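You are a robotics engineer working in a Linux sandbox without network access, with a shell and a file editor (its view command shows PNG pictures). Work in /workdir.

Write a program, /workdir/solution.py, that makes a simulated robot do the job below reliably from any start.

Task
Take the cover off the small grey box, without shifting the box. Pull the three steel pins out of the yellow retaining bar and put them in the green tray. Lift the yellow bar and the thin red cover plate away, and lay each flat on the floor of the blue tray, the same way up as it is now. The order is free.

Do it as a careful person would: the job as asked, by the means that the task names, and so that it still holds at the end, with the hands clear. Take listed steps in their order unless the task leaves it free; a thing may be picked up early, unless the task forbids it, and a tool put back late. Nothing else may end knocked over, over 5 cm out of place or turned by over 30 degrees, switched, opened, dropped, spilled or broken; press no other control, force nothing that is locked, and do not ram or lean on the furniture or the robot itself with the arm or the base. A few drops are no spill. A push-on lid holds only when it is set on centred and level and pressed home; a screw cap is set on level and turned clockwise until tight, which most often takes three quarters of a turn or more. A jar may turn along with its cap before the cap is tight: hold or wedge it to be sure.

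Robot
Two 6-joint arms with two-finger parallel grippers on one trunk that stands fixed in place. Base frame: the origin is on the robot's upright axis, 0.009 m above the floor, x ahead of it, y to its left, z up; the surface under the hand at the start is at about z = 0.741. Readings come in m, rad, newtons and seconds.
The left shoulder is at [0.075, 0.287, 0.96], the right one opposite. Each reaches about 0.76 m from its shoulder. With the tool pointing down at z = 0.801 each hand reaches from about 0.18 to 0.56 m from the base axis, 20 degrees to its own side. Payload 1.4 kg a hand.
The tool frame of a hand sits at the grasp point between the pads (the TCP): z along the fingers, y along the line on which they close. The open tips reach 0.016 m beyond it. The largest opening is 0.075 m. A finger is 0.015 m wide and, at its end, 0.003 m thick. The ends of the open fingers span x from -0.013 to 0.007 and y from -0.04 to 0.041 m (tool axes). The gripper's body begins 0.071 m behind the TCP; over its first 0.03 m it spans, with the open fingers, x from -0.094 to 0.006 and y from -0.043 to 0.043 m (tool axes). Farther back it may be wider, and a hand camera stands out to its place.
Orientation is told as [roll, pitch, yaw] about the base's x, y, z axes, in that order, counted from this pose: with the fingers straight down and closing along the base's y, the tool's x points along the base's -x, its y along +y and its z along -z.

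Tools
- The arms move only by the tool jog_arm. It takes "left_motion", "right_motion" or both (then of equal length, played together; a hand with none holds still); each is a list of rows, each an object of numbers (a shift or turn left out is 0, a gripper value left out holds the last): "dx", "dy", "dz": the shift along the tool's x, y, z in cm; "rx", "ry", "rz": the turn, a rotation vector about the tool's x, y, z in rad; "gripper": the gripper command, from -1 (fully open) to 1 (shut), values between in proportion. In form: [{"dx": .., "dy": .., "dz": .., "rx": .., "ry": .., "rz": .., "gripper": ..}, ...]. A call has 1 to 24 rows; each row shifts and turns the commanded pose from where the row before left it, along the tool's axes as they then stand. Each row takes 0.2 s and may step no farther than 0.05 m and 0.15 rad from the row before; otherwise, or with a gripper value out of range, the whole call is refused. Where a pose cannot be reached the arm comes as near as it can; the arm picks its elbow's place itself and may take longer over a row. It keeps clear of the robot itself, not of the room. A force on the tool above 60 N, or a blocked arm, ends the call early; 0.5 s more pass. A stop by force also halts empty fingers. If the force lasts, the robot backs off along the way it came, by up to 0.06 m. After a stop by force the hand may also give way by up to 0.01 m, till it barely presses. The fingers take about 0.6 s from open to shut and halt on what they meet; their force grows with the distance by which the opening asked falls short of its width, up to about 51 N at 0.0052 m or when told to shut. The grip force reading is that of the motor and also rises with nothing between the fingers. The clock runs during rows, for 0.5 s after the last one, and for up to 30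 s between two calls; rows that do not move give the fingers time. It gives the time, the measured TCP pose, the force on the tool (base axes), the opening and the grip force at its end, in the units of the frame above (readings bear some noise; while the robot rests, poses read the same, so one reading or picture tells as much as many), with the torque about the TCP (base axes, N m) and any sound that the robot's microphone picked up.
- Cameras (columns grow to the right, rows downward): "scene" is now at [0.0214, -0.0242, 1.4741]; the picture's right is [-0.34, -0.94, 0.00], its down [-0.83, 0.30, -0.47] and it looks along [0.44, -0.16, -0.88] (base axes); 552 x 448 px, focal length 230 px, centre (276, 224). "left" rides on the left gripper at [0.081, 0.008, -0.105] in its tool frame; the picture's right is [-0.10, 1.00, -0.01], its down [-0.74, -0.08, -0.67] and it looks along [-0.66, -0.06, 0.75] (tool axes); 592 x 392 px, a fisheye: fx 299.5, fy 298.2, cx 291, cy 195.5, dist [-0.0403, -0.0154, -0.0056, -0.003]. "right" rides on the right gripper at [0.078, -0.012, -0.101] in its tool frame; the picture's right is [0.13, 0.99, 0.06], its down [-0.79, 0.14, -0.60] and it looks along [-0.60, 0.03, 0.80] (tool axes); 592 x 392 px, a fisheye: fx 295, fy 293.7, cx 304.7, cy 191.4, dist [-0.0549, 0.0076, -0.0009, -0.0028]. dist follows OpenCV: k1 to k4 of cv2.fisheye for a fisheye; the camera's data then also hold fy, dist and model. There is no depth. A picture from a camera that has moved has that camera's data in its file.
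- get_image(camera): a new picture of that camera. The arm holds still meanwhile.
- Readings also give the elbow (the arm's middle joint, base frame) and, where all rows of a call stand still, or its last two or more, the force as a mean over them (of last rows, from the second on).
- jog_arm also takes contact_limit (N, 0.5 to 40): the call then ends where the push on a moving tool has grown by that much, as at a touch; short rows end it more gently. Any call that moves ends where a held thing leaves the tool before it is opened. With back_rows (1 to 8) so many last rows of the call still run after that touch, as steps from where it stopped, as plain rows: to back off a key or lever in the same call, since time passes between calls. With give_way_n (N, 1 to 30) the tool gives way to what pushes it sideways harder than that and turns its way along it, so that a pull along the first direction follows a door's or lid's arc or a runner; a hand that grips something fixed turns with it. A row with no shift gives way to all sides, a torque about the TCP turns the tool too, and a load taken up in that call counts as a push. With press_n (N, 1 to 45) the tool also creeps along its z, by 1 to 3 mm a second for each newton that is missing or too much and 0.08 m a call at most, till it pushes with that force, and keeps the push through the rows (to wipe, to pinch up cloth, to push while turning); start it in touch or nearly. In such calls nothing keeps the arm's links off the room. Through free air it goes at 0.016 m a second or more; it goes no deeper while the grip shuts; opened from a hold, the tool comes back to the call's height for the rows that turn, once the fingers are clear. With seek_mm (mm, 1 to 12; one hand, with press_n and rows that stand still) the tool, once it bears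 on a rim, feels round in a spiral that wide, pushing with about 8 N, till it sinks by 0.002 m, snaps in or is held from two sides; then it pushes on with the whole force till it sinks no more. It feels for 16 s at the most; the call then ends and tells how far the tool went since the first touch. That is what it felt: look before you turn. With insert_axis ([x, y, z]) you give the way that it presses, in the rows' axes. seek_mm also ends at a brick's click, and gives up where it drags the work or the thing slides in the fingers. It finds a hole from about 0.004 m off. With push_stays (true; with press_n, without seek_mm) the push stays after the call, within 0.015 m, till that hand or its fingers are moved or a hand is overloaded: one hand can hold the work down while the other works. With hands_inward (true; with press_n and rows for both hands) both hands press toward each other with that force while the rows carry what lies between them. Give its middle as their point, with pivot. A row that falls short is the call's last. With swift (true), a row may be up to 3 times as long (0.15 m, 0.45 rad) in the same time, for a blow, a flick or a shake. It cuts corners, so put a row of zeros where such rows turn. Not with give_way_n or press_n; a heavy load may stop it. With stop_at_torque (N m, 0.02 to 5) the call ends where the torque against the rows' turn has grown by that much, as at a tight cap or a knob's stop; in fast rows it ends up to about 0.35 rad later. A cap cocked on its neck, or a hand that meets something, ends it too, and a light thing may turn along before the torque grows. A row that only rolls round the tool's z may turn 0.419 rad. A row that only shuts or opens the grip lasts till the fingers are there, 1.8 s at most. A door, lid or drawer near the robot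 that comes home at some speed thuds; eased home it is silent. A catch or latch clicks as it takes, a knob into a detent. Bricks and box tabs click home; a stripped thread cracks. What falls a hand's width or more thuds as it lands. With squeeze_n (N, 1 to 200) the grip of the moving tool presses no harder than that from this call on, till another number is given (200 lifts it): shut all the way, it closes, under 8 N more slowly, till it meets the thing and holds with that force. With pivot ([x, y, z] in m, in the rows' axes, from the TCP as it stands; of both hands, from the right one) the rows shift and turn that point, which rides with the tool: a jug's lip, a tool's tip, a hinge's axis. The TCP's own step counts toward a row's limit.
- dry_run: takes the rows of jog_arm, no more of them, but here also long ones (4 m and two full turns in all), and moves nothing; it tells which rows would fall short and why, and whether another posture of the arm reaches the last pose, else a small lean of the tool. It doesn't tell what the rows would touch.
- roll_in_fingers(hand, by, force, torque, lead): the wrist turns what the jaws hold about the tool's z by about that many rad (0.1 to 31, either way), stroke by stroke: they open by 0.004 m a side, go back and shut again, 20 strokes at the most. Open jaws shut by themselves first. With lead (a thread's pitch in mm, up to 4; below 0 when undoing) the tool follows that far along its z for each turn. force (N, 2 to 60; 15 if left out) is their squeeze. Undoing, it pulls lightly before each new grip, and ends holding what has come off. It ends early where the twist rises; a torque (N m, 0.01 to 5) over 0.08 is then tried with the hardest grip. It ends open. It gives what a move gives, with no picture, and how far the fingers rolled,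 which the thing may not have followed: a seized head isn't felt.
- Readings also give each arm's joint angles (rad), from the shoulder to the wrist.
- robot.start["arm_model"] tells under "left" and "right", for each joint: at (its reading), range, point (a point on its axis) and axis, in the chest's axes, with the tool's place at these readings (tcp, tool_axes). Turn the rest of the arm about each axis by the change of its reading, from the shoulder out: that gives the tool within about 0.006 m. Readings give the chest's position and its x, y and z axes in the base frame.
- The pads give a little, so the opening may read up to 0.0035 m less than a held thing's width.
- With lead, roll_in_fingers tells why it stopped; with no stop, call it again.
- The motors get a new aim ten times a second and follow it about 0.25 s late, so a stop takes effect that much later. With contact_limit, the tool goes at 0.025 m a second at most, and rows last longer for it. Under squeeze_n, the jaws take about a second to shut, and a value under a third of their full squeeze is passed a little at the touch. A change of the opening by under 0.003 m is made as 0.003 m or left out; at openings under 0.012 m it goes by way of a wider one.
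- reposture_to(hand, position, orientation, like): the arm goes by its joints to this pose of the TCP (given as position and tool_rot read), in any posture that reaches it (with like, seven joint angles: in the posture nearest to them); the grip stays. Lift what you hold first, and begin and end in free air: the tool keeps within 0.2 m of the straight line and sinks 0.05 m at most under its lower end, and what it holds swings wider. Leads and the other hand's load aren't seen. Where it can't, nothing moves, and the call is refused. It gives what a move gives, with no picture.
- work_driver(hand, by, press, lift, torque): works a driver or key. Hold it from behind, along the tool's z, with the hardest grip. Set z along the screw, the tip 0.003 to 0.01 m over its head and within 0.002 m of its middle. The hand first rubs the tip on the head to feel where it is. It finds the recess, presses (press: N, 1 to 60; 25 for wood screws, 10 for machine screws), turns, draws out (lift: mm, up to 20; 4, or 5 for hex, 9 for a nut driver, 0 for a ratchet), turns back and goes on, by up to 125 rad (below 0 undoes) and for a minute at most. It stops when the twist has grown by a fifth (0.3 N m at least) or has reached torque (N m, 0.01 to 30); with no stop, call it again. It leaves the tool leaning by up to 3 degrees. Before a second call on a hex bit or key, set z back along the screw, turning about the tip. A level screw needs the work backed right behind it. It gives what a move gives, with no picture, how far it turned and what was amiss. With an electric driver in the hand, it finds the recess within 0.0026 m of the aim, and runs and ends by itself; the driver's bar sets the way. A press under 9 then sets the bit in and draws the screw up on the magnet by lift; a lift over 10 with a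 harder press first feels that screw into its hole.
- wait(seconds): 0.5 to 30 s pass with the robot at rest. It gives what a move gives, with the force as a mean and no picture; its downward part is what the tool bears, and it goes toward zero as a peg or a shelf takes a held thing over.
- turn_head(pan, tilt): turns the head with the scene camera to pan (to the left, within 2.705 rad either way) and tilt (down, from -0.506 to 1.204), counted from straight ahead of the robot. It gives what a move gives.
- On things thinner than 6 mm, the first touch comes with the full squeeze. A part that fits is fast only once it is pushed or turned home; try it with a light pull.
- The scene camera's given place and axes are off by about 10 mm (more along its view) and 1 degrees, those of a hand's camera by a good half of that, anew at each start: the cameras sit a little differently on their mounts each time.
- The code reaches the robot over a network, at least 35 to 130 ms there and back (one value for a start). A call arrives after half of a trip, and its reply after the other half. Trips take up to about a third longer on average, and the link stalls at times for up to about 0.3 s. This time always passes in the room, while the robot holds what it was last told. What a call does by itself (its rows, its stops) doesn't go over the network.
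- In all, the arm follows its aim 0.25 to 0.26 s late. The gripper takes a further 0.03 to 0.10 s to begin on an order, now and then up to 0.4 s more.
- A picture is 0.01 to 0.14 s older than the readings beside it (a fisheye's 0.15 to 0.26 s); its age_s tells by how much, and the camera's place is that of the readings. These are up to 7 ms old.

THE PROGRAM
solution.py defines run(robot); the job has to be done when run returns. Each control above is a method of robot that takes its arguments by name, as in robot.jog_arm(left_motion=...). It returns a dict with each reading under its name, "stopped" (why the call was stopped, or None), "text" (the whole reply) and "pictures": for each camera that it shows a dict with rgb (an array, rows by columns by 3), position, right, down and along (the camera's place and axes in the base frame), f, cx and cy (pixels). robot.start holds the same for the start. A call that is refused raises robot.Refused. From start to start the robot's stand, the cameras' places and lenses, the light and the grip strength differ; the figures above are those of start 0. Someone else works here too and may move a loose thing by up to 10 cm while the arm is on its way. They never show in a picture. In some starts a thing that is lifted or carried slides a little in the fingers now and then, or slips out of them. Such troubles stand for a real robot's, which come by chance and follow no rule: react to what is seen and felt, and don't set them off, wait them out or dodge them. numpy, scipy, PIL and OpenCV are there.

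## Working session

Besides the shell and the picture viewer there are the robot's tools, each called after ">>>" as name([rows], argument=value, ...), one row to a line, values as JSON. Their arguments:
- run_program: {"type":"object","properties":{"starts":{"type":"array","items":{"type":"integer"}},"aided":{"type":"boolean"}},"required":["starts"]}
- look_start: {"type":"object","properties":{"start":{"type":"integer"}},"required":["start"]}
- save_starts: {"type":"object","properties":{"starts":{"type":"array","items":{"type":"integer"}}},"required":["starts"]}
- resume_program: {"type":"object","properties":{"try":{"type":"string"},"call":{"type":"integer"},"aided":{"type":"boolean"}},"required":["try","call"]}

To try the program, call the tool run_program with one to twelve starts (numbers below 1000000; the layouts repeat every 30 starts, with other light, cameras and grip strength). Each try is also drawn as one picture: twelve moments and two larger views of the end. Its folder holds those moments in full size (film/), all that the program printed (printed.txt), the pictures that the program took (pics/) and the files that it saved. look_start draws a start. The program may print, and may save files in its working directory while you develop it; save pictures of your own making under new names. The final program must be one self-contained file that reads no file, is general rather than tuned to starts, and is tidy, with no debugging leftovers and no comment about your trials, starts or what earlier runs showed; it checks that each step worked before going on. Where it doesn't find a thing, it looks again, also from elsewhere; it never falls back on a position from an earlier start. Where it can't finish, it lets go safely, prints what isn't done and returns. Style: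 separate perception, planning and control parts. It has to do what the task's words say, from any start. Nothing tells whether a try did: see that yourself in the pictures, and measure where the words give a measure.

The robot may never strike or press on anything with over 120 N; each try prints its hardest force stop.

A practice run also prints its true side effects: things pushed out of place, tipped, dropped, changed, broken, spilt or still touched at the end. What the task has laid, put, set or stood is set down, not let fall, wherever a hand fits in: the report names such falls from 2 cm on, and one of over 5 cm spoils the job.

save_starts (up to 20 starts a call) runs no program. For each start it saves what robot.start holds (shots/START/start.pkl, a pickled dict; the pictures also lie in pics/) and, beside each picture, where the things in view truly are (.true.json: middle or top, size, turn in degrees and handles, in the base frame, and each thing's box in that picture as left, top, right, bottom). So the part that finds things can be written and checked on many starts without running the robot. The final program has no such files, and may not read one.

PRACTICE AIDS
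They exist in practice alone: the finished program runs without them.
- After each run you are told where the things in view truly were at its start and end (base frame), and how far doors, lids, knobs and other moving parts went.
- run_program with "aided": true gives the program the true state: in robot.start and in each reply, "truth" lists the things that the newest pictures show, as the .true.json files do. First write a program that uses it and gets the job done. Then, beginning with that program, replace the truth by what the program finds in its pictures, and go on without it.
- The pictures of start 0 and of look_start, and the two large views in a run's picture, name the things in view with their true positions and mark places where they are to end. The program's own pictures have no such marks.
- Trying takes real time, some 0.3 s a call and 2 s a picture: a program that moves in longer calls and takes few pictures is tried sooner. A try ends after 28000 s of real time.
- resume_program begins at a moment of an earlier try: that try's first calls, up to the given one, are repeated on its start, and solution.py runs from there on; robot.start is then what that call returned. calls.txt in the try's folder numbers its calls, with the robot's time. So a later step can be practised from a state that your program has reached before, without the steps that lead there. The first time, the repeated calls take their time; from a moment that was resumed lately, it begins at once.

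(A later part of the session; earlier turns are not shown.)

```bash
cd /workdir && cat src/5_task.py src/4_control.py
```

```text
# --------------------------------------------------------------------------
# The job
# --------------------------------------------------------------------------

SQUEEZE = {PIN: 20, BAR: 25, PLATE: 15}
HEAD_POSES = ((0, 0.95), (-0.4, 0.9), (0.4, 0.9), (0, 0.7))
MOST_TRIES = 12  # to find or to take any one part
PATIENCE = 30  # the job is given up when the gravity of its troubles adds up to this


class Job:
    def __init__(self, robot):
        self.robot, self.world = robot, World(robot.start)
        self.arms = [Arm(robot, self.world.hands[side]) for side in ("right", "left")]  # the working one first
        for side in self.world.hands:
            self.world.view_of(side, robot.start["pictures"][side])
        self.calibrated, self.doubted, self.confirmed, self.slipped = set(), set(), set(), set()
        self.tries, self.surveys = Counter(), 0
        self.aim_higher = Counter()  # for each part, after grips that came out too deep or too shallow
        self.load_width = 0.0

    @property
    def arm(self):
        return self.arms[0]

    @property
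    def hand(self):
        return self.arm.hand

    @property
    def in_doubt(self):
        return [thing for thing in self.world.things if thing in self.doubted]

    # Moving

    def park(self, arm):
        goal = frame([0.27, 0.38 * np.sign(arm.kinematics.shoulder[1]), 0.21], TOOL_DOWN)
        if norm(origin(arm.hand.pose - goal)) > 0.05:
            arm.follow(plan_path(self.world, arm.hand, goal, 40 * MM))

    def travel(self, goal, margin):
        self.arm.follow(plan_path(self.world, self.hand, goal, margin))

    def withdraw(self):
        if self.arm.is_shut:
            self.arm.open(self.hand.opening + MM + RELEASE_PLAY)
        self.arm.follow(plan_withdrawal(self.world, self.hand))
        self.arm.open(Jaws.WIDEST)

    # Looking

    def view(self, camera):
        return self.world.view_of(camera, self.robot.get_image(camera=camera)["pictures"][camera])

    def look(self, needed=None):
        """Update the world from the hand's camera, and make sure of the load and of what is needed next."""
        world = self.world
        if self.load_is_gone():
            raise Trouble(f"the {world.load.name} has left the fingers")
        view = self.view(self.hand.side)
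        world.track(view)
        self.doubted |= {thing for thing in world.landmarks if world.is_missing(thing, 0.2)} - self.confirmed
        self.doubted -= {world.load, *world.seen}
        if world.is_missing(needed, 0.1 if needed in self.confirmed else 0.4):
            self.doubted.add(needed)
        self.confirmed -= self.doubted
        if needed and self.in_doubt:
            raise Trouble(f"the {self.in_doubt[0].name} does not show where it was")
        return view

    def look_at(self, target, distance, aside=0.0):
        vantage = plan_vantage(self.world, self.hand, target, distance, aside)
        if vantage is not None:
            self.travel(vantage, 30 * MM)
        view = self.look()
        self.confirmed |= self.world.seen
        return view

    def view_of_table(self, attempt):
        """A view from afar: with the head turned this way and that, then with the hand's camera."""
        if attempt % 6 >= len(HEAD_POSES):
            return self.look_at(np.array([0.5, 0.1 * (-1) ** attempt, 0]), 0.35)
        for arm in self.arms:
            self.park(arm)
        pan, tilt = HEAD_POSES[attempt % 6]
        self.robot.turn_head(pan=pan, tilt=tilt)
        return self.view("scene")

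    def survey(self, sought):
        """Look for trays or the stack, each time from elsewhere; what is found has yet to be confirmed."""
        world = self.world
        if self.surveys >= MOST_TRIES:
            raise Hopeless("not found: " + ", ".join(thing.name for thing in sought))
        self.surveys += 1
        view = self.view_of_table(self.surveys - 1)
        for thing in sought:
            if thing in world.stack:
                world.find_stack(view)
            else:
                world.find_level(view, thing, 0)
        world.track(view)
        self.doubted |= set(sought)

    def calibrate(self):
        """Close looks from several sides tell how the hand and its camera truly stand."""
        top, tray = self.world.stack[0], self.world.blue
        for thing, distance, aside in ((top, 0.27, 0), (tray, 0.25, -0.3), (top, 0.2, -0.6)):
            self.look_at(origin(thing.pose), distance, aside)
        self.calibrated.add(self.hand)

    def accept(self, thing):
        self.confirmed.add(thing)
        self.doubted.discard(thing)

    def confirm(self, thing):
        """Look at a thing from up to three sides.  If it never shows it is lost, perhaps along with the box."""
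        world, clarity = self.world, 0
        self.confirmed -= {thing, world.box}
        for aside in (0, 0.7, -0.7):
            self.look_at(origin(thing.pose), 0.22, aside)
            clarity += world.clarity(thing)
            if thing in world.seen or clarity > 2.3:  # clearly from one side, or fairly from all
                self.accept(thing)
                return
        if world.box in self.confirmed:
            world.unstack(thing)
        for lost in world.stack if thing in world.stack else [thing]:
            lost.lose()

    def search(self, part):
        """Look for a lost part from three sides, first from afar and then closely."""
        self.tries[part] += 1
        places = places_to_search(self.world, part)
        for seat in seats_to_search(self.world, part):
            part.put(frame(seat), upright(MM, DEG), self.world.bar)
            self.confirm(part)
            if part.known:
                return
        for place in places:
            for distance, enough in ((0.25, 0.65), (0.2, 1)):
                sights = [Sight(self.world, self.look_at(place, distance, aside), part) for aside in (0.7, 0, -0.7)]
                pose, sigma, sureness = Search(self.world, part, sights).locate(place)
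                if sureness < enough:
                    break
                place = origin(pose)
            else:
                part.put(pose, sigma)
                self.accept(part)
                return
        self.tries[part] += MOST_TRIES // 2
        raise Trouble(f"not found: {part.name}")

    # Handling

    def load_is_gone(self):
        return self.world.load and self.hand.opening < min(self.load_width - 5 * MM, 0.8 * self.load_width)

    def take(self, part):
        """Pick the part up; failing a plan, change hands, or else make room by laying the bar down anew."""
        world = self.world
        self.tries[part] += 1
        if plan := plan_pick(world, self.hand, part):
            self.pick(part, plan)
        elif plan_pick(world, self.arms[1].hand, part):
            self.park(self.arm)
            self.arms.reverse()
        elif part is world.plate and self.tries[part] < 3 and (plan := plan_pick(world, self.hand, world.bar)):
            self.pick(world.bar, plan)
        else:
            self.tries[part] += MOST_TRIES // 3
            world.unstack(part)
            part.lose()
            raise Trouble(f"no hand can get the {part.name} to its tray")

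    def approach(self, part, grip):
        arm, hover, landmark = self.arm, 12 * MM + grip_depth(part), part.holder or part
        tolerance = MM * np.array([1.5, 1.5, 0.6 if part.shape is PLATE else 1.5])
        self.travel(backed(part.pose @ grip, hover), 15 * MM)
        self.world.belief.loosen(part.slot, 5 * CREEPING)
        self.look(landmark)
        arm.settle(backed(part.pose @ grip, hover), MM * np.array([3, 3, 6]))
        arm.slide(backed(part.pose @ grip, MM))
        for lenience in (1.25, 1.25, 1.25, 1.5, 2):
            self.look(landmark)
            if arm.is_at(part.pose @ grip, lenience * tolerance):
                return
            if not arm.settle(part.pose @ grip, tolerance):
                break
        self.doubted.add(part)
        raise Trouble(f"the fingers did not get round the {part.name}")

    def pick(self, part, plan):
        arm, hand, world = self.arm, self.hand, self.world
        grip = inverse(part.pose) @ raised(part.pose @ plan.grip, np.clip(self.aim_higher[part], -MM, MM))
        part.attempts.append(part.pose @ grip)
        arm.open(plan.opening)
        self.approach(part, grip)
        self.confirmed.clear()
        world.unstack(part)
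        try:
            arm.shut(SQUEEZE[part.shape])
            world.belief.loosen(part.slot, 5 * CREEPING)
            self.look()
        finally:  # should the grip fail from here on, the part may have been moved
            self.doubted.add(part)
        too_deep = hand.opening > plan.width + 1.5 * MM
        too_high = origin(hand.pose - part.pose @ grip)[2] > 0.55 * grip_depth(part)
        if too_deep or too_high or hand.opening < plan.width - 4 * MM:
            self.aim_higher[part] += 0.4 * MM if too_deep else -0.4 * MM
            raise Trouble(f"the fingers have no good hold on the {part.name}")
        held = inverse(hand.pose) @ part.pose
        arm.slide(raised(hand.pose, 22 * MM if part.shape is PIN else 10 * MM))
        part.put(held, SLIDING / 2, hand)
        self.load_width = plan.width
        self.look()

    def place(self, part):
        arm, hand, world, tray = self.arm, self.hand, self.world, self.world.tray_for(part)
        plan = plan_place(world, hand, part, self.load_width)
        if plan is None:
            self.put_down()
            raise Trouble(f"there is no way to set the {part.name} down as it is held")

        def goal(height):
            return raised(tray.pose @ plan.spot @ plan.tilt @ inverse(part.relative), height)

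        hover = 2 * tray.shape.half[2] - Tray.FLOOR + CLEARANCE[part.shape]
        arm.follow(plan_carry(world, hand, goal(hover)))
        self.look(tray)
        arm.settle(goal(hover - 3 * MM), MM * np.array([2, 2, 6]))
        arm.slide(goal(4 * MM))
        self.look(tray)
        arm.slide(goal(-2 * MM), free=False)
        self.look()
        tilted = tilt_of(plan.tilt) > 6 * DEG
        if tilted and abs(hand.pose[2, 1]) < 0.5:  # one end is down; the part pivots between level jaws
            flat = shifted(goal(0), origin(tray.pose @ (plan.spot - plan.spot @ plan.tilt)))
            part.lose()
            arm.slide(raised(flat, max(0, needed_rise(world, hand, flat, MM))), free=False)
        elif tilted:
            part.lose()
        else:
            part.put(inverse(tray.pose) @ part.pose, anyhow(1.5 * MM, 1.5 * DEG), tray)
        self.confirmed = set()
        self.withdraw()
        self.look()
        for other in world.parts:
            if other is not part and not other.known:  # it may have been hidden by this part
                self.tries[other] = min(self.tries[other], MOST_TRIES // 2)
        if not world.is_placed(part):
            part.lose()

    def put_down(self):
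        """Lower the load onto whatever is under it, and let go."""
        with suppress(Trouble):
            drop = MM - needed_rise(self.world, self.hand, self.hand.pose, MM)
            self.arm.slide(raised(self.hand.pose, -drop), free=False)
        self.world.load.lose()
        self.withdraw()

    def back_off(self):
        """After a step has failed: go up and clear, keeping hold of a load that is still there."""
        if self.load_is_gone():
            self.slipped.add(self.world.load)
            self.world.load.lose()
        if not self.world.load:
            self.withdraw()
        height = origin(self.hand.pose)[2]
        if height < SAFE_HEIGHT:
            self.arm.slide(raised(self.hand.pose, 10 * MM if self.world.load else SAFE_HEIGHT - height))

    # The order of things

    def step(self):
        """Do what is most urgent; tells whether there was anything left to do."""
        world = self.world
        parts = [part for part in world.parts if self.tries[part] < MOST_TRIES]
        if sought := [thing for thing in (world.green, world.blue, world.stack[0]) if not thing.known]:
            self.survey(sought)
        elif self.hand not in self.calibrated:
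            self.calibrate()
        elif self.in_doubt:
            self.confirm(self.in_doubt[0])
        elif world.load:
            self.place(world.load)
        elif lost := [part for part in parts if not part.known]:
            self.search(lost[-1])
        elif ready := [part for part in parts if not world.is_placed(part) and not world.lying_on(part)]:
            self.take(ready[0])
        elif unchecked := [part for part in parts if world.is_placed(part) and part not in self.confirmed]:
            self.confirm(unchecked[-1])
        else:
            return False
        return True

    def work(self):
        patience = PATIENCE
        while patience > 0:
            try:
                if not self.step():
                    return
            except (Trouble, self.robot.Refused) as trouble:
                print("Trouble:", trouble)
                patience -= getattr(trouble, "gravity", 1)
                if isinstance(trouble, Blocked):
                    self.confirmed, self.doubted = set(), set(self.world.landmarks)
                with suppress(Trouble):
                    self.back_off()

    def finish(self):
        with suppress(Trouble):
            if self.world.load:
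                self.put_down()
        with suppress(Trouble):
            self.park(self.arm)
        left = [part for part in self.world.parts if not self.world.is_placed(part)]
        for part in left:
            print(f"Not done: the {part.name} was not seen lying properly in the {self.world.tray_for(part).name}.")
        if not left:
            print("Done: the pins are in the green tray, and the bar and the plate lie flat in the blue tray.")
        if self.world.plate in self.slipped:
            print("Not checked: the plate slipped out on the way, and its two faces look alike.")


def run(robot):
    job = Job(robot)
    try:
        job.work()
    finally:
        job.finish()
# --------------------------------------------------------------------------
# Control
# --------------------------------------------------------------------------

class Trouble(Exception):
    """A step did not work."""
    gravity = 1


class Blocked(Trouble):
    """The arm has met something."""
    gravity = 10


class Hopeless(Trouble):
    """Something that the job cannot do without is nowhere to be seen."""
    gravity = np.inf


class Lag:
    """How far each joint trails its command: a bias, plus friction in the way that it last moved."""

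    def __init__(self):
        self.values = np.transpose([np.zeros(6), [0.003, 0.014, 0.006, 0.006, 0.005, 0.004]])
        self.cov = np.tile(np.diag([0.008, 0.002]) ** 2, (6, 1, 1))

    def __call__(self, way):
        bias, friction = self.values.T
        return bias + way * friction

    def learn(self, way, shortfall, distance):
        self.cov[:, 0, 0] += (0.0007 + 0.008 * distance) ** 2
        effect = np.transpose([np.abs(way), way])
        shared = times(self.cov, effect)
        gain = shared / (dot(effect, shared) + 0.004 ** 2)[:, None]
        self.values += gain * np.clip(shortfall, -0.015, 0.015)[:, None]
        self.cov -= gain[:, :, None] * shared[:, None]


class Arm:
    """Steers one soft arm."""

    ROW_KEYS = ("dx", "dy", "dz", "rx", "ry", "rz")
    MOST_ROWS = 24
    JERKINESS = np.array([0.5, 1.6, 1.1, 1.1, 0.8, 0.5]) / 1000

    def __init__(self, robot, hand):
        self.robot, self.hand, self.kinematics, self.lag = robot, hand, hand.kinematics, Lag()
        self.is_shut = False
        self.restart(robot.start)

    def note(self, reply):
        side = self.hand.side
        axes = Rotation.from_euler("xyz", reply[side + "_tool_rot"]).as_matrix() @ TOOL_DOWN
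        self.hand.reading = frame(reply[side + "_position"] - TABLE_GUESS, axes)
        self.hand.opening = reply[side + "_opening"]

    def restart(self, reply):
        """Rows count from the commanded pose, so make that pose known by commanding the present one."""
        side = self.hand.side
        self.note(reply)
        self.command = self.hand.reading
        with suppress(self.robot.Refused):
            self.note(self.robot.reposture_to(
                hand=side, position=reply[side + "_position"], orientation=reply[side + "_tool_rot"]))

    def jog(self, rows, **limits):
        for first in range(0, len(rows), self.MOST_ROWS):
            motion = {self.hand.side + "_motion": rows[first:first + self.MOST_ROWS]}
            try:
                reply = self.robot.jog_arm(**motion, **limits)
            except self.robot.Refused as refusal:
                reply = {**self.robot.wait(seconds=0.5), "stopped": f"refused: {refusal}"}
            self.note(reply)
            if reply["stopped"]:
                self.restart(reply)
                raise (Trouble if "left the tool" in reply["stopped"] else Blocked)(reply["stopped"])
            if "out of reach" in reply["text"]:
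                self.restart(reply)
                raise Trouble("the path has left the arm's reach")

    def come_to_rest(self, goal):
        for _ in range(5):
            before = self.hand.reading
            self.note(reply := self.robot.wait(seconds=0.5))
            if norm(origin(self.hand.reading - before)) < 0.6 * MM:
                break
        if (np.abs(difference(goal, self.hand.reading)) > anyhow(20 * MM, 8 * DEG)).any():
            self.restart(reply)
            raise Blocked("the hand has not got to where it was sent")

    def drive(self, path, free=True):
        """Take the joints along a path, then ease the command so that friction holds them there."""
        here = self.kinematics.solve(self.hand.reading)
        last, ways = here, [np.zeros(6)]
        for joints in path:
            moves = np.abs(joints - last) > 4e-4
            ways.append(np.where(moves, np.sign(joints - last), ways[-1]))
            last = np.where(moves, joints, last)
        aims = path + self.lag(np.array(ways[1:]))
        aims = np.array([here + self.lag(0.7 * ways[1]), *aims, *[aims[-1]] * 3, path[-1] + self.lag(0)])
        rows = []
        for aim in self.kinematics.forward(aims)[0]:
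            for pose in line(self.command, aim, 0.045, 0.14):
                row = difference(inverse(self.command) @ pose, np.eye(4)) * anyhow(100, 1)
                rows.append(dict(zip(self.ROW_KEYS, row.tolist())))
                self.command = pose
        self.jog(rows)
        self.come_to_rest(self.kinematics.forward(path[-1])[0])
        if free:
            self.lag.learn(ways[-1], path[-1] - self.kinematics.solve(self.hand.reading), norm(path[-1] - here))

    def follow(self, poses, free=True):
        self.drive(plan_joints(self.hand, poses), free)

    def slide(self, goal, free=True):
        self.follow(line(self.hand.pose, goal, 5 * MM), free)

    def is_at(self, goal, tolerance):
        error = difference(goal, self.hand.pose)
        return (np.abs(error[:3]) < tolerance).all() and norm(error[3:]) < 1.5 * DEG

    def creep(self, goal, tolerance):
        """A step to the goal with as few joints as will do, since each one that moves does so in jerks."""
        weights, subsets = np.r_[tolerance.min() / tolerance, 0.1, 0.1, 0.1], grid(*[(0, 1)] * 6)[1:]
        here, error = self.kinematics.solve(self.hand.reading), difference(goal, self.hand.pose) * weights
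        effect = self.kinematics.jacobian(here) * weights[:, None] * subsets[:, None]
        back = effect.swapaxes(1, 2)
        steps = times(np.linalg.inv(back @ effect + 1e-4 * np.eye(6)), back @ error)
        cost = norm(error - times(effect, steps)) ** 2 + np.square(effect * self.JERKINESS).sum((1, 2))
        self.drive(here + steps[[cost.argmin()]])

    def settle(self, goal, tolerance):
        """Creep up to the goal; tells whether the hand got there or nearly."""
        lag = self.lag.values.copy()
        for _ in range(5):
            if not self.is_at(goal, tolerance):
                self.creep(goal, tolerance)
        near = (np.abs(origin(goal - self.hand.pose)) < tolerance + 2 * MM).all()
        if not near:  # it was not friction that held the hand back
            self.lag.values = lag
        return near

    def open(self, opening):
        self.is_shut = False
        self.jog([{"gripper": float(np.clip(1 - 2 * opening / Jaws.WIDEST, -1, 1))}, {"dx": 0}])

    def shut(self, force):
        self.is_shut = True
        self.jog([{"gripper": 1}, {"dx": 0}, {"dx": 0}], squeeze_n=force)
```

```bash
cd /workdir && cat src/3_planning.py src/1_shapes.py
```

```text
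# --------------------------------------------------------------------------
# Planning
# --------------------------------------------------------------------------

RELEASE_PLAY = 7 * MM  # how much wider than a part the jaws open to let it go
CLEARANCE = {PIN: 20 * MM, BAR: 12 * MM, PLATE: 12 * MM}  # under a carried part, which may sag in the fingers
SAFE_HEIGHT = 120 * MM  # above everything that takes part in the job
LEAST_SLACK = 0.02  # rad, kept from the joints' limits
CORNERS = grid(*[(-1, 1)] * 3)

# A grip is the hand's pose in the part's frame, a spot the part's resting pose in its tray's frame,
# and a tilt the pose, relative to the spot, in which the part touches down.
Options = namedtuple("Options", "cost grip width opening spot tilt", defaults=(None, None))


def chosen(options, index):
    return Options(*(column[index] for column in options if column is not None))


class Terrain:
    """The table and the things on it, as upright boxes to be kept off."""

    def __init__(self, things):
        self.boxes = [(np.eye(2), np.zeros(2), np.full(2, 9.0), 0.0)]
        for thing in things:
            for middle, half in thing.shape.boxes:
                corners = apply(thing.pose, middle + half * CORNERS)
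                centre, size, angle = cv2.minAreaRect(np.float32(corners[:, :2] / MM))
                axes = turn(Z, -angle * DEG)[:2, :2]
                self.boxes.append((axes, axes @ centre * MM, np.array(size) * MM / 2, corners[:, 2].max()))

    def gaps(self, poses, centres, radii):
        """For each box: its level gap to each ball, and how far that ball hangs below its top."""
        placed = apply(poses, centres)
        for axes, middle, half, top in self.boxes:
            beyond = np.maximum(np.abs(placed[..., :2] @ axes.T - middle) - half, 0)
            yield np.hypot(beyond[..., 0], beyond[..., 1]) - radii, top - placed[..., 2] + radii

    def room(self, poses, centres, radii=0):
        """How far the balls could move sideways at each pose."""
        return np.min([np.where(depth > 2 * MM, gap, 1).min(-1) for gap, depth in self.gaps(poses, centres, radii)], 0)

    def rise(self, poses, margin, centres, radii=0):
        """How far each pose has to go up (or may go down) for the balls to clear everything by the margin."""
        depths = [np.where(gap < margin, depth, -1).max(-1) for gap, depth in self.gaps(poses, centres, radii)]
        return np.max(depths, 0) + margin


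def crowding(room):
    return np.where(room > MM, np.polyval([1, 1.5, 0], 4 * MM / np.maximum(room, MM)), np.inf)


def bearing(hand, poses):
    away = origin(poses) - hand.kinematics.shoulder
    return np.arctan2(away[..., 1], away[..., 0])


def strain(hand, poses):
    """A cost for working near the end of the arm's reach, infinite beyond it."""
    typical = frame(origin(poses).reshape(-1, 3).mean(0), hand_axes(bearing(hand, poses).mean(), 30 * DEG))
    joints = hand.kinematics.solve(nudged(raised(poses, 20 * MM), -hand.error(typical)))
    slack = hand.kinematics.slack(joints)
    return np.where(slack > LEAST_SLACK, (0.07 / np.maximum(slack, LEAST_SLACK)) ** 2, np.inf)


def plan_joints(hand, poses):
    """Joint angles along a path; where the arm cannot take a pose, the fingers lean outward as far as need be."""
    leaning = turn(turn(Z, bearing(hand, poses)) @ -Y, np.arange(50)[:, None] * DEG)
    joints = hand.joints_for(frame(origin(poses), leaning @ axes_of(poses)))
    joints[..., -1] = np.clip(joints[..., -1], *(hand.kinematics.limits[-1] + LEAST_SLACK * np.array([1.1, -1.1])))
    return joints[np.minimum(hand.kinematics.slack(joints), LEAST_SLACK).argmax(0), np.arange(len(poses))]


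def quarter_turns(part):
    """By how many quarter turns a fallen bar has rolled over."""
    return round(np.arctan2(*part.pose[2, 1:3]) / (np.pi / 2)) if part.shape is BAR else 0


def stance(part, set_down=False):
    """The turn from a level frame to the part's own, and the part's half size in that level frame.

    A bar that has rolled over gets a quarter turn back each time that it is set down.
    """
    turns = quarter_turns(part)
    axes = turn(X, (turns - set_down * np.sign(turns)) * np.pi / 2)
    if part.shape is PIN and abs(part.pose[2, 2]) < 0.7:
        up = unit(part.pose[2, :3] * (X + Y))
        axes = np.array([Z, np.cross(up, Z), up])
    return frame(axes=axes), part.shape.half[np.abs(axes).argmax(1)]


def grip_depth(part):
    height = 2 * stance(part)[1][2]
    return 0.43 * height if quarter_turns(part) else min(17 * MM, 0.75 * height, height - 1.3 * MM)


def pinch(heading, lean, depth):
    """Hand poses whose pads reach this deep below the origin and bear evenly about it."""
    axes = hand_axes(heading, lean)
    pad = Jaws.PAD @ axes.swapaxes(-1, -2)
    top = pad[..., 2].min(-1, keepdims=True) + depth
    touching = (pad[..., 2] < top)[..., None]
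    middle = (pad * touching).sum(-2) / touching.sum(-2)
    return frame(-np.concatenate([middle[..., :2], top], -1), axes)


def backed(pose, distance):
    """The hand's pose moved as nearly upward as it can be without a finger pushing what is between them."""
    closing = axes_of(pose)[:, 1]
    return shifted(pose, distance * unit(Z - closing * closing[2]))


def repetition(part, poses):
    """A cost for closing the jaws on the part where and as they have already failed twice."""
    alike = [(np.abs(poses[:, :3, 1] @ old[:3, 1]) > 0.9) & (norm(origin(poses - old)) < 0.04) for old in part.attempts]
    return 10 * np.maximum(np.sum(alike, 0) - 1, 0)


def grips(world, hand, part):
    """The best ways in which the hand can take the part from where it is."""
    own, half = stance(part)
    standing, slope = half[2] == PIN.half[2], round(tilt_of(part.pose @ inverse(own)) / (5 * DEG))
    headings = np.arange(0, 360, 15 if standing else 90) * DEG
    offsets = [0] if standing else np.linspace(-0.85, 0.85, 11) * half[0]
    heading, lean, offset = grid(headings, np.arange(-slope, 10 + slope) * 5 * DEG, offsets).T
    poses = shifted(pinch(heading, lean, grip_depth(part)), offset[:, None] * (turn(Z, heading) @ X) + half[2] * Z)
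    length, width = 2 * np.where(np.abs(np.sin(heading))[:, None] > 0.7, half[1::-1], half[:2]).T
    grip = inverse(own) @ poses
    cost = strain(hand, part.pose @ grip) + ((np.pi - tilt_of(part.pose @ grip)) / (35 * DEG)) ** 2
    cost += np.where(np.abs(offset) < 0.43 * length, (offset / (0.25 * half[0])) ** 2, np.inf)
    centres, radii = hand_balls(hand, 0)
    cost[(norm(np.maximum(np.abs(apply(poses, centres)) - half, 0)) < radii).any(1)] = np.inf

    terrain = Terrain(set(world.things) - {part, *world.lying_on(part)})
    openings = np.minimum(width + MM * np.array([[20], [8]]), Jaws.WIDEST)
    tightness = crowding(openings - width)
    for passed in np.unique([width, *openings]):  # the openings that the jaws pass as they shut
        balls = hand_balls(hand, passed)
        scraping = np.clip(terrain.rise(part.pose @ grip, 2 * MM, *balls) / (0.6 * MM), 0, 6)
        tight = crowding(terrain.room(part.pose @ grip, *balls)) + scraping ** 2
        tightness = np.where((width <= passed) & (passed <= openings), np.maximum(tightness, tight), tightness)
    cost += tightness.min(0) + repetition(part, part.pose @ grip)
    order = np.argsort(cost)[:np.isfinite(cost).sum()]
    best = np.concatenate([order[width[order] == across][:60] for across in np.unique(width)])
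    return chosen(Options(cost, grip, width, tightness.argmin(0).choose(openings)), best)


def free_spots(tray, terrain, part):
    """The poses in which the part fits on the tray's floor, and what their tightness costs."""
    own, half = stance(part, set_down=True)
    step, yaw_step = {PIN: (8 * MM, 30), BAR: (3 * MM, 5), PLATE: (6 * MM, 15)}[part.shape]
    across = [np.arange(-(inside // step), inside / step) * step for inside in tray.shape.inside]
    places = grid(*across, [half[2] + Tray.FLOOR - tray.shape.half[2]], np.arange(0, 360, yaw_step) * DEG)
    spots = frame(places[:, :3], turn(Z, places[:, 3]))
    spots = spots[(np.abs(apply(spots, half * CORNERS)[..., :2]) < tray.shape.inside - 2 * MM).all((1, 2))] @ own
    cost = crowding(terrain.room(tray.pose @ spots, part.shape.rim()))
    return spots[np.isfinite(cost)], cost[np.isfinite(cost)]


def tilts_for(part, grip, angle):
    """The part tipped up on a lower edge: about the jaws' line, or so that a bar that has rolled topples back."""
    own, half = stance(part, set_down=True)
    axis = np.tile(X, (len(grip), 1)) if quarter_turns(part) else axes_of(own @ grip)[..., 1]
    axes = turn(axis, angle)
    lowest = -np.sign(axes[:, 2]) * half
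    return inverse(own) @ frame(lowest - times(axes, lowest), axes) @ own


def transfers(world, hand, part, options, angle=0.0):
    """For each free spot in the part's tray, the best of these grips to set it down with; the best first."""
    tray, terrain = world.tray_for(part), Terrain(set(world.things) - {part})
    spots, cost = free_spots(tray, terrain, part)
    if not len(spots) or not len(options.cost):
        return chosen(options, slice(0))
    tilts = tilts_for(part, options.grip, angle)
    poses = (tray.pose @ spots)[:, None] @ (tilts @ options.grip)
    costs = options.cost + strain(hand, poses)
    best = costs.argmin(1)
    poses, options = poses[np.arange(len(best)), best], chosen(options, best)
    cost += costs.min(1) + (norm(difference(tray.pose @ spots, part.pose)[:, 3:]) / 2.5) ** 2
    for width in np.unique(options.width):
        these = np.isfinite(cost) & (options.width == width)
        cost[these] += crowding(terrain.room(poses[these], *hand_balls(hand, width + RELEASE_PLAY)))
    return chosen(options._replace(cost=cost, spot=spots, tilt=tilts[best]), np.argsort(cost)[:np.isfinite(cost).sum()])


def cost_for_plate(world, hand, bar_spots):
    """For each spot of the bar, the cost of the best transfer that it leaves for the plate."""
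    if not world.plate.known or world.is_placed(world.plate):
        return 0
    later = transfers(world, hand, world.plate, grips(world, hand, world.plate))
    if not len(later.cost):
        return 0
    later = chosen(later, np.unique(np.geomspace(1, len(later.cost), 600).astype(int)) - 1)
    fingers = apply(later.grip, (later.width[:, None, None] / 2 + 9 * MM) * np.array([Y, -Y]) + 10 * MM * Z)
    taken = np.concatenate([apply(later.spot, fingers), apply(later.spot, (PLATE.half * CORNERS)[::2])], 1)
    gaps = (norm(np.maximum(np.abs(apply(inverse(spot), taken)) - BAR.half, 0)[..., :2]).min(1) for spot in bar_spots)
    return np.minimum([np.min(later.cost + crowding(gap)) for gap in gaps], 100)


def best_transfer(world, hand, part, options):
    """The cheapest transfer, or None; the part touches down level unless that will not do."""
    turns, best = quarter_turns(part), None
    angles = [{1: 40, 2: 25}[abs(turns)] * np.sign(turns)] if turns else [0, 5, -5, 12, -12, 25, -25, 40, -40]
    for angle in angles:
        if best and best.cost < 2 * abs(angle):
            break
        found = transfers(world, hand, part, options, angle * DEG)
        if len(found.cost):
            cost = found.cost + 2 * abs(angle) + (cost_for_plate(world, hand, found.spot) if part is world.bar else 0)
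            if not best or cost.min() < best.cost:
                best = chosen(found._replace(cost=cost), cost.argmin())
    return best


def plan_pick(world, hand, part):
    """The grip that serves best both for taking the part and for setting it down, or None."""
    return best_transfer(world, hand, part, grips(world, hand, part))


def plan_place(world, hand, part, width):
    """The best spot for a part as it now sits in the fingers, or None."""
    widths = np.array([width])
    return best_transfer(world, hand, part, Options(np.zeros(1), inverse(part.relative)[None], widths, widths))


def needed_rise(world, hand, poses, margin):
    """How far each pose has to go up (or may go down) for the hand and its load to keep the margin."""
    centres, radii = hand_balls(hand, hand.opening)
    if world.load and world.load.holder is hand:
        rim = apply(world.load.relative, world.load.shape.rim())
        centres, radii = np.vstack([centres, rim]), np.pad(radii, (0, len(rim)))
    return Terrain(set(world.things) - {world.load}).rise(poses, margin, centres, radii)


def plan_path(world, hand, goal, margin, via=()):
    """Up, over and down to the goal: above everything if the hand is empty, else no higher than need be."""
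    corners = [hand.pose, *via, goal]
    ends = hand.kinematics.solve(np.array(corners[-2:]))
    if np.ptp(ends[:, -1]) > 2.5:  # the wrist cannot turn the short way round
        halfway = hand.kinematics.forward(ends.mean(0))[0]
        corners.insert(-1, frame(origin(corners[-2] + goal) / 2, axes_of(halfway)))
    step = min(margin, 25 * MM)
    over = polyline(corners, step)
    if world.load:
        over[:, 2, 3] = np.minimum(over[:, 2, 3], goal[2, 3])
    else:
        over[:, 2, 3] = np.maximum(over[:, 2, 3], SAFE_HEIGHT)
    over = np.concatenate([[hand.pose], over])
    height = origin(over)[:, 2] + np.maximum(needed_rise(world, hand, over, margin), 0)
    height = np.minimum(np.maximum.accumulate(height), np.maximum.accumulate(height[::-1])[::-1])
    padded = np.pad(height, 1, mode="edge")
    over[:, 2, 3] = np.max([padded[:-2], height, padded[2:]], 0)
    return polyline([hand.pose, *over, goal], 1.5 * step)


def plan_carry(world, hand, goal):
    """A low path for the load.  Flat parts leave the box lengthwise: off its side, one that slipped would flip."""
    load, box, margin = world.load, world.box, CLEARANCE[world.load.shape]
    paths = [plan_path(world, hand, goal, margin)]
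    if load.shape is not PIN and free_range([box], origin(load.pose), -Z) < 1:
        along, across = axes_of(box.pose).T[:2]
        along = along * np.sign(along @ (hand.kinematics.shoulder - origin(box.pose)))
        overlap = BOX.half[0] - ((apply(load.pose, load.shape.rim()) - origin(box.pose)) @ along).min()
        for gap in MM * np.array([15, 30, 45]):
            beyond = shifted(hand.pose, (overlap + gap) * along)
            past = shifted(beyond, 0.5 * across * (across @ origin(goal - beyond)))
            paths.append(plan_path(world, hand, goal, margin, [beyond, past]))

    def cost(path):
        steps, heights = norm(np.diff(origin(path), axis=0)), origin(path[1:] - goal)[:, 2]
        return steps @ (heights + 20 * MM) + (hand.kinematics.slack(hand.joints_for(path)).min() < -0.02)

    return min(paths, key=lambda path: cost(path) + 0.5 * (path is paths[0]))


def plan_withdrawal(world, hand):
    """A path that draws the fingers off whatever they are round, and up to where they can open wide."""
    clear, terrain = backed(hand.pose, 18 * MM), Terrain(world.things)
    rises = [terrain.rise(clear, 8 * MM, *hand_balls(hand, opening)) for opening in np.linspace(0, Jaws.WIDEST, 5)]
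    return polyline([hand.pose, clear, raised(clear, max(*rises, (12 + 35 * abs(clear[2, 1])) * MM))], 5 * MM)


def plan_vantage(world, hand, target, distance, aside):
    """A pose from which the hand's camera sees the target past the fingertips and the box, or None."""
    heading, lean, ahead = grid(np.arange(-75, 76, 15), np.arange(0, 41, 5), [24, 32, 42]).T * DEG
    axes = hand_axes(bearing(hand, frame(target)) + heading, lean)
    poses = frame(target - times(axes, origin(hand.mount) + distance * turn(-Y, ahead) @ Z), axes)
    rise = np.maximum(needed_rise(world, hand, poses, 30 * MM), SAFE_HEIGHT - origin(poses)[:, 2]).clip(0)
    poses = raised(poses, rise)
    hidden = free_range([world.box] * world.box.known, target, unit(origin(poses @ hand.mount) - target)) < 1
    cost = strain(hand, poses) + ((heading - aside) ** 2 + lean ** 2 + ahead ** 2) / 0.25 + rise / 0.03 + 5 * hidden
    return poses[cost.argmin()] if np.isfinite(cost.min()) else None


def seats_to_search(world, part):
    """The vacant seats in the bar, if the lost part is a pin that was last over the bar."""
    if part.shape is not PIN or not world.bar.known or free_range([world.bar], origin(part.last_pose), -Z) > 1:
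        return []
    pins = [pin for pin in world.pins if pin.known]
    return PIN_SEATS[free_range(pins, apply(world.bar.pose, PIN_SEATS), Z) > 1]


def places_to_search(world, part):
    """Where a lost part was last and, unless that was down in its tray, places round about."""
    last, tray = origin(part.last_pose), world.tray_for(part)
    if free_range([tray], last, -Z) < PIN.half[2] + 4 * MM:
        return [origin(tray.pose)]
    places = last * (X + Y) + np.vstack([np.zeros(3), 0.12 * turn(Z, np.arange(4) * np.pi / 2) @ Y])
    return places[in_work_area(places)]


# --------------------------------------------------------------------------
# Shapes
# --------------------------------------------------------------------------

Outline = namedtuple("Outline", "points normals tangents edges")


def joined(pieces):
    """One outline from straight or curved pieces of (points, normals, tangents)."""
    columns = zip(*((*np.broadcast_arrays(*piece), np.full(len(piece[0]), i)) for i, piece in enumerate(pieces)))
    return Outline(*map(np.concatenate, columns))


def spread(half, step):
    count = int(np.clip(2 * half / step, 1, 60))
    return ((np.arange(count) + 0.5) / count * 2 - 1)[:, None] * half


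class Block:
    """A box with rounded edges, its long side along x."""

    def __init__(self, size, bevel):
        self.half, self.bevel = np.array(size) * MM / 2, bevel * MM
        self.boxes = [(np.zeros(3), self.half)]

    def outline(self, eye, step):
        core, pieces = self.half - self.bevel, []
        for along, a, b in ((X, Y, Z), (Y, Z, X), (Z, X, Y)):
            for first, second in ((a, b), (a, -b), (-a, b), (-a, -b)):
                middle = (first + second) * core
                normal = unit(np.cross(along, eye - middle))
                normal *= np.sign(normal @ (first + second))
                if normal @ first >= 0 and normal @ second >= 0:
                    pieces.append((middle + self.bevel * normal + spread(core @ along, step) * along, normal, along))
        return joined(pieces)

    def straights(self, eyes):
        return zip((X, Y, Z), self.half)

    def farthest(self, directions):
        return np.sign(directions) * self.half

    def sketch(self, eyes):
        """A few points of the outline and their outward normals, for many eyes at once."""
        points, normals = [], []
        for along, half in self.straights(eyes):
            for normal in unit(np.cross(along, [eyes, -eyes])):
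                for shift in spread(half, self.half.max() / 3):
                    points.append(self.farthest(normal) + shift * along)
                    normals.append(normal)
        return np.stack(points, 1), np.stack(normals, 1)

    def rim(self):
        """Points along all edges."""
        points = grid(*(np.linspace(-h, h, int(h / (9 * MM)) + 2) for h in self.half))
        return points[np.isclose(np.abs(points), self.half).sum(1) > 1]


class Tray(Block):
    WALL, FLOOR, LABEL = 5 * MM, 4 * MM, 42 * MM

    def __init__(self, size):
        super().__init__(size, 1)
        self.inside = self.half[:2] - self.WALL
        self.boxes = []
        for side, thickness in ((X, self.WALL), (-X, self.WALL), (Y, self.WALL), (-Y, self.WALL), (-Z, self.FLOOR)):
            self.boxes.append((side * (self.half - thickness / 2), np.where(side, thickness / 2, self.half)))

    def outline(self, eye, step):
        """The outline without the middles of the lower edges, which a label may cover."""
        whole = super().outline(eye, step)
        low = whole.points[:, 2] < self.bevel - self.half[2]
        keep = ~low | (np.abs(dot(whole.points, whole.tangents)) > self.LABEL)
        return Outline(*(column[keep] for column in whole))


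class Rod(Block):
    """A chamfered cylinder along z."""

    def outline(self, eye, step):
        radius, length = self.half[0], self.half[2] - self.bevel
        facing, width = np.arctan2(eye[1], eye[0]), np.arccos(min(1, radius / norm(eye[:2])))
        pieces = []
        for sign in (-1, 1):
            normal = turn(Z, facing + sign * width) @ X
            pieces.append((radius * normal + spread(length, step) * Z, normal, Z))
            in_view = sign * eye[2] > length
            span = np.pi - width if in_view else width
            out = turn(Z, facing + np.pi * in_view + spread(span, step / radius)[:, 0]) @ X
            points, tangents = radius * out + sign * length * Z, np.cross(Z, out)
            normals = unit(np.cross(tangents, eye - points))
            pieces.append((points, normals * np.sign(dot(normals, out + sign * Z))[:, None], tangents))
        return joined(pieces)

    def straights(self, eyes):
        return zip((unit(np.cross(Z, eyes)), Z), self.half[1:])

    def farthest(self, directions):
        return (unit(directions * (X + Y)) + np.sign(directions) * Z) * self.half


class Jaws:
    """Both fingers at some opening, in the tool frame."""

    WIDEST = 75 * MM
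    # One finger's rim as the hand camera sees it, with y counted from the pad.
    RIM = MM * np.array([
        [-38.7, 1.76, -25.25], [-27.39, 1.01, -12.53], [-15.98, 0.25, 0.27], [-3.35, 0.35, 14.86],
        [7.11, 0.3, 14.62], [8.59, 1.73, 13.54], [8.12, 2.95, 13.32], [8.27, 7.36, -11.94],
        [8.54, 7.8, -14.35], [8.59, 15.18, -32.06], [8.64, 20.61, -45.08]])
    ROOT = MM * np.array([[9, 25, -55], [9, 26, -75], [-30, 26, -100], [-70, 3, -100], [-70, 3, -60]])
    PAD = MM * np.array([(x, 0, 16 - up) for up in range(25) for x in range(-25, 8) if x > -2.6 - 0.88 * up])

    def __init__(self, opening):
        finger = np.vstack([self.RIM, self.ROOT]) + opening / 2 * Y
        self.fingers = [finger, finger * [1, -1, 1]]

    def outline(self, eye, step):
        pieces = []
        for finger, sign in zip(self.fingers, (1, -1)):
            for a, b in zip(finger, finger[1:len(self.RIM)]):
                normal = sign * unit(np.cross(eye - a, b - a))
                points = (a + b) / 2 + spread(norm(b - a) / 2, min(step, norm(b - a) / 3.5)) * unit(b - a)
                pieces.append((points, normal, unit(b - a)))
        return joined(pieces)


BOX = Block((100, 45, 60), 3)
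PLATE = Block((60, 40, 4), 0.5)
BAR = Block((137, 25, 16), 1)
PIN = Rod((10, 10, 36), 0.5)
GREEN_TRAY = Tray((150, 100, 25))
BLUE_TRAY = Tray((160, 150, 14))
PIN_SEATS = MM * np.array([[-56, 0, 14], [56, 0, 14], [0, 0, 14]])  # in the bar's frame
BAR_SEAM = -3 * MM  # the height of a dark line round the bar
```

```bash
cd /workdir && cat dev/tr.py dev/show.py && OMP_NUM_THREADS=1 python3 dev/tr.py 031_start174 335 405 2>&1 | cut -c1-220 | head -90
```

```text
import sys,pickle,numpy as np
st,C,L=pickle.load(open(f'/workdir/runs/{sys.argv[1]}/log.pkl','rb'));prev=set()
for i in range(int(sys.argv[2]),min(len(C),int(sys.argv[3]))+1):
    n,k,r=C[i-1];cur={(t['name'],tuple(t['centre']),t['yaw'],t['tilt']) for t in r.get('truth',[]) if 'centre' in t}
    s='left' if 'left_motion' in k else 'right'
    print(i,n,len(k.get(s+'_motion',[])),r.get('time'),r.get(s+'_position'),r.get(s+'_opening'),r.get(s+'_ft_force'),sorted(cur-prev) if i>int(sys.argv[2]) else '');prev|=cur
import sys; sys.path.insert(0,'/workdir/dev')
from lib import *
# usage: show.py cols scale run:i,j,k ...   (suffix r = raw)
cols,sc=int(sys.argv[1]),float(sys.argv[2]);ims=[]
for a in sys.argv[3:]:
    d,ii=a.split(':');R=Run(d)
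    for i in ii.split(','):
        if i.endswith('r'): im=cv2.resize(cv2.imread(R.file(int(i[:-1]))),None,fx=sc,fy=sc,interpolation=2)
        elif i.endswith('b'): im=overlay(0,*R.before(int(i[:-1])),sc)
        else: im=overlay(0,*R.after(int(i)),sc)
        cv2.putText(im,f'{d} {i}',(5,14),0,.45,(255,255,255),1);ims.append(im)
tile(ims,cols,'/workdir/v/a.png')
335 get_image 0 None None None None 
336 jog_arm 3 548.4 [0.6058, -0.0256, 0.7699] 0.0391 [3.8, 2.0, -0.4] [('dowel pin holder', (0.607, -0.072, 0.766), -174.0, 0)]
337 get_image 0 None None None None []
338 jog_arm 7 550.8 [0.603, -0.0259, 0.7741] 0.0391 [-0.1, -1.4, -0.3] [('blank plate', (0.602, -0.022, 0.765), -130.0, 1)]
339 wait 0 551.9 [0.604, -0.0272, 0.7745] 0.0391 [1.1, 0.2, -0.5] []
340 wait 0 553.0 [0.604, -0.0272, 0.7745] 0.0391 [1.5, 0.7, 0.5] []
341 get_image 0 None None None None []
342 jog_arm 24 558.7 [0.4477, -0.0726, 0.7957] 0.0391 [0.7, -0.2, 1.1] [('blank plate', (0.448, -0.068, 0.788), -138.0, 1)]
343 jog_arm 2 559.9 [0.4488, -0.0721, 0.7967] 0.0391 [5.5, 1.3, -1.4] [('blank plate', (0.448, -0.067, 0.788), -138.0, 1)]
344 wait 0 561.0 [0.4495, -0.0723, 0.7965] 0.0391 [1.4, 0.8, -0.5] [('blank plate', (0.449, -0.067, 0.789), -138.0, 1)]
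345 wait 0 562.1 [0.4495, -0.0723, 0.7965] 0.0391 [0.6, -0.2, -1.0] []
346 jog_arm 2 563.3 [0.4497, -0.0726, 0.7965] 0.0481 [0.5, 0.8, -0.7] []
347 jog_arm 12 566.3 [0.4513, -0.072, 0.8299] 0.0481 [0.2, -0.3, 0.2] []
348 wait 0 567.4 [0.4513, -0.072, 0.8299] 0.0481 [-0.8, 0.0, 0.9] []
349 jog_arm 2 568.6 [0.4513, -0.072, 0.8299] 0.075 [-0.3, 0.4, 1.5] []
350 jog_arm 13 571.9 [0.4517, -0.0725, 0.8694] 0.075 [-0.4, 0.1, -0.2] []
351 wait 0 573.0 [0.4517, -0.0725, 0.8695] 0.075 [-0.5, -0.6, 0.1] []
352 jog_arm 16 576.8 [0.4345, -0.1015, 0.8778] 0.075 [-4.5, -3.0, -1.5] []
353 wait 0 577.9 [0.4344, -0.1012, 0.8779] 0.075 [0.3, 0.0, 0.2] []
354 get_image 0 None None None None []
355 jog_arm 15 582.2 [0.4141, -0.0786, 0.8768] 0.075 [-4.0, -2.5, -2.2] []
356 wait 0 583.3 [0.4141, -0.0786, 0.8769] 0.075 [-2.2, -1.4, -1.7] []
357 get_image 0 None None None None []
358 jog_arm 15 587.6 [0.4232, -0.0492, 0.8789] 0.075 [-2.3, -1.4, -0.4] []
359 wait 0 588.7 [0.4232, -0.0492, 0.879] 0.075 [-0.3, 0.4, -0.3] []
360 get_image 0 None None None None []
361 jog_arm 23 596.8 [0.4323, -0.0735, 0.8764] 0.075 [-0.7, -1.1, 0.1] []
362 wait 0 597.9 [0.4322, -0.0732, 0.8766] 0.075 [1.5, 1.9, -0.2] []
363 get_image 0 None None None None []
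364 jog_arm 15 602.2 [0.4298, -0.0615, 0.8712] 0.075 [2.4, 1.9, 0.1] []
365 wait 0 603.3 [0.4299, -0.0615, 0.8712] 0.075 [3.3, 1.5, 0.1] []
366 get_image 0 None None None None []
367 jog_arm 15 607.6 [0.4379, -0.0515, 0.8776] 0.075 [-2.1, -2.3, -1.0] []
368 wait 0 608.7 [0.438, -0.0514, 0.8776] 0.075 [-1.7, -0.8, -1.1] []
369 get_image 0 None None None None []
370 jog_arm 2 613.3 [0.4384, -0.0506, 0.8777] 0.0601 [3.6, 3.1, 1.4] []
371 jog_arm 22 618.5 [0.4397, -0.0701, 0.7797] 0.0601 [3.1, 2.3, -1.7] []
372 wait 0 619.6 [0.4398, -0.07, 0.7797] 0.0601 [-0.1, 0.9, -0.1] []
373 get_image 0 None None None None []
374 jog_arm 6 621.7 [0.4468, -0.0676, 0.7791] 0.0601 [0.6, 0.2, -2.1] []
375 wait 0 622.8 [0.4469, -0.0678, 0.7789] 0.0601 [-1.0, -0.2, -0.5] []
376 jog_arm 8 625.0 [0.4458, -0.0678, 0.7643] 0.0601 [-1.8, -1.0, -0.7] []
377 wait 0 626.1 [0.4457, -0.0678, 0.7643] 0.0601 [-0.6, -0.4, -0.2] []
378 get_image 0 None None None None []
379 jog_arm 6 628.2 [0.4454, -0.0673, 0.7643] 0.06 [0.4, -0.6, 0.0] []
380 wait 0 629.4 [0.4454, -0.0673, 0.7643] 0.06 [0.0, -0.8, 0.3] []
381 jog_arm 6 631.2 [0.4453, -0.0673, 0.7643] 0.06 [-0.9, -1.5, 0.5] []
382 wait 0 632.3 [0.4453, -0.0673, 0.7644] 0.06 [0.4, 0.1, 0.9] []
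383 jog_arm 6 634.1 [0.445, -0.0672, 0.7645] 0.06 [0.3, -1.6, 1.2] []
384 wait 0 635.2 [0.445, -0.0672, 0.7645] 0.06 [0.6, -1.8, 0.9] []
385 jog_arm 6 637.0 [0.4449, -0.0672, 0.7645] 0.0601 [2.1, 0.1, 1.1] []
386 wait 0 638.1 [0.4449, -0.0672, 0.7644] 0.0601 [2.1, -0.2, 0.0] []
387 jog_arm 6 640.0 [0.4451, -0.0662, 0.7649] 0.0601 [-1.0, -0.9, -0.3] []
388 wait 0 641.1 [0.445, -0.0658, 0.7649] 0.0601 [-0.2, -1.7, -0.4] []
389 get_image 0 None None None None []
390 jog_arm 6 643.2 [0.4458, -0.0652, 0.7643] 0.06 [1.5, 0.5, 0.4] []
391 wait 0 644.3 [0.4458, -0.0652, 0.7643] 0.06 [1.1, -0.3, 0.0] []
392 jog_arm 6 646.1 [0.4458, -0.0652, 0.7643] 0.0601 [-0.6, -0.6, 0.2] []
393 wait 0 647.2 [0.4458, -0.0652, 0.7643] 0.0601 [-0.4, 0.5, -1.2] []
394 jog_arm 6 649.0 [0.4448, -0.0646, 0.7643] 0.0601 [-1.2, -0.4, -0.4] []
395 wait 0 650.1 [0.4448, -0.0646, 0.7643] 0.0601 [0.1, -1.0, -0.5] []
396 jog_arm 6 652.0 [0.4447, -0.0645, 0.7643] 0.0601 [0.6, -0.9, -0.2] []
397 wait 0 653.1 [0.4446, -0.0645, 0.7643] 0.0601 [0.4, 0.2, 0.4] []
398 jog_arm 6 654.9 [0.4447, -0.0645, 0.7643] 0.0601 [-0.1, -0.2, -0.1] []
399 wait 0 656.0 [0.4446, -0.0645, 0.7643] 0.0601 [1.6, 0.0, -0.3] []
400 get_image 0 None None None None []
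401 jog_arm 3 658.9 [0.4447, -0.0646, 0.7643] 0.0391 [2.5, 0.0, -0.7] [('blank plate', (0.444, -0.06, 0.757), -140.0, 180)]
402 get_image 0 None None None None []
403 jog_arm 8 661.4 [0.4444, -0.0644, 0.7742] 0.0391 [-1.1, -1.8, 0.4] [('blank plate', (0.443, -0.06, 0.767), -140.0, 180)]
404 wait 0 662.5 [0.4444, -0.0644, 0.7742] 0.0391 [-1.2, -1.2, -1.4] []
405 get_image 0 None None None None []
```

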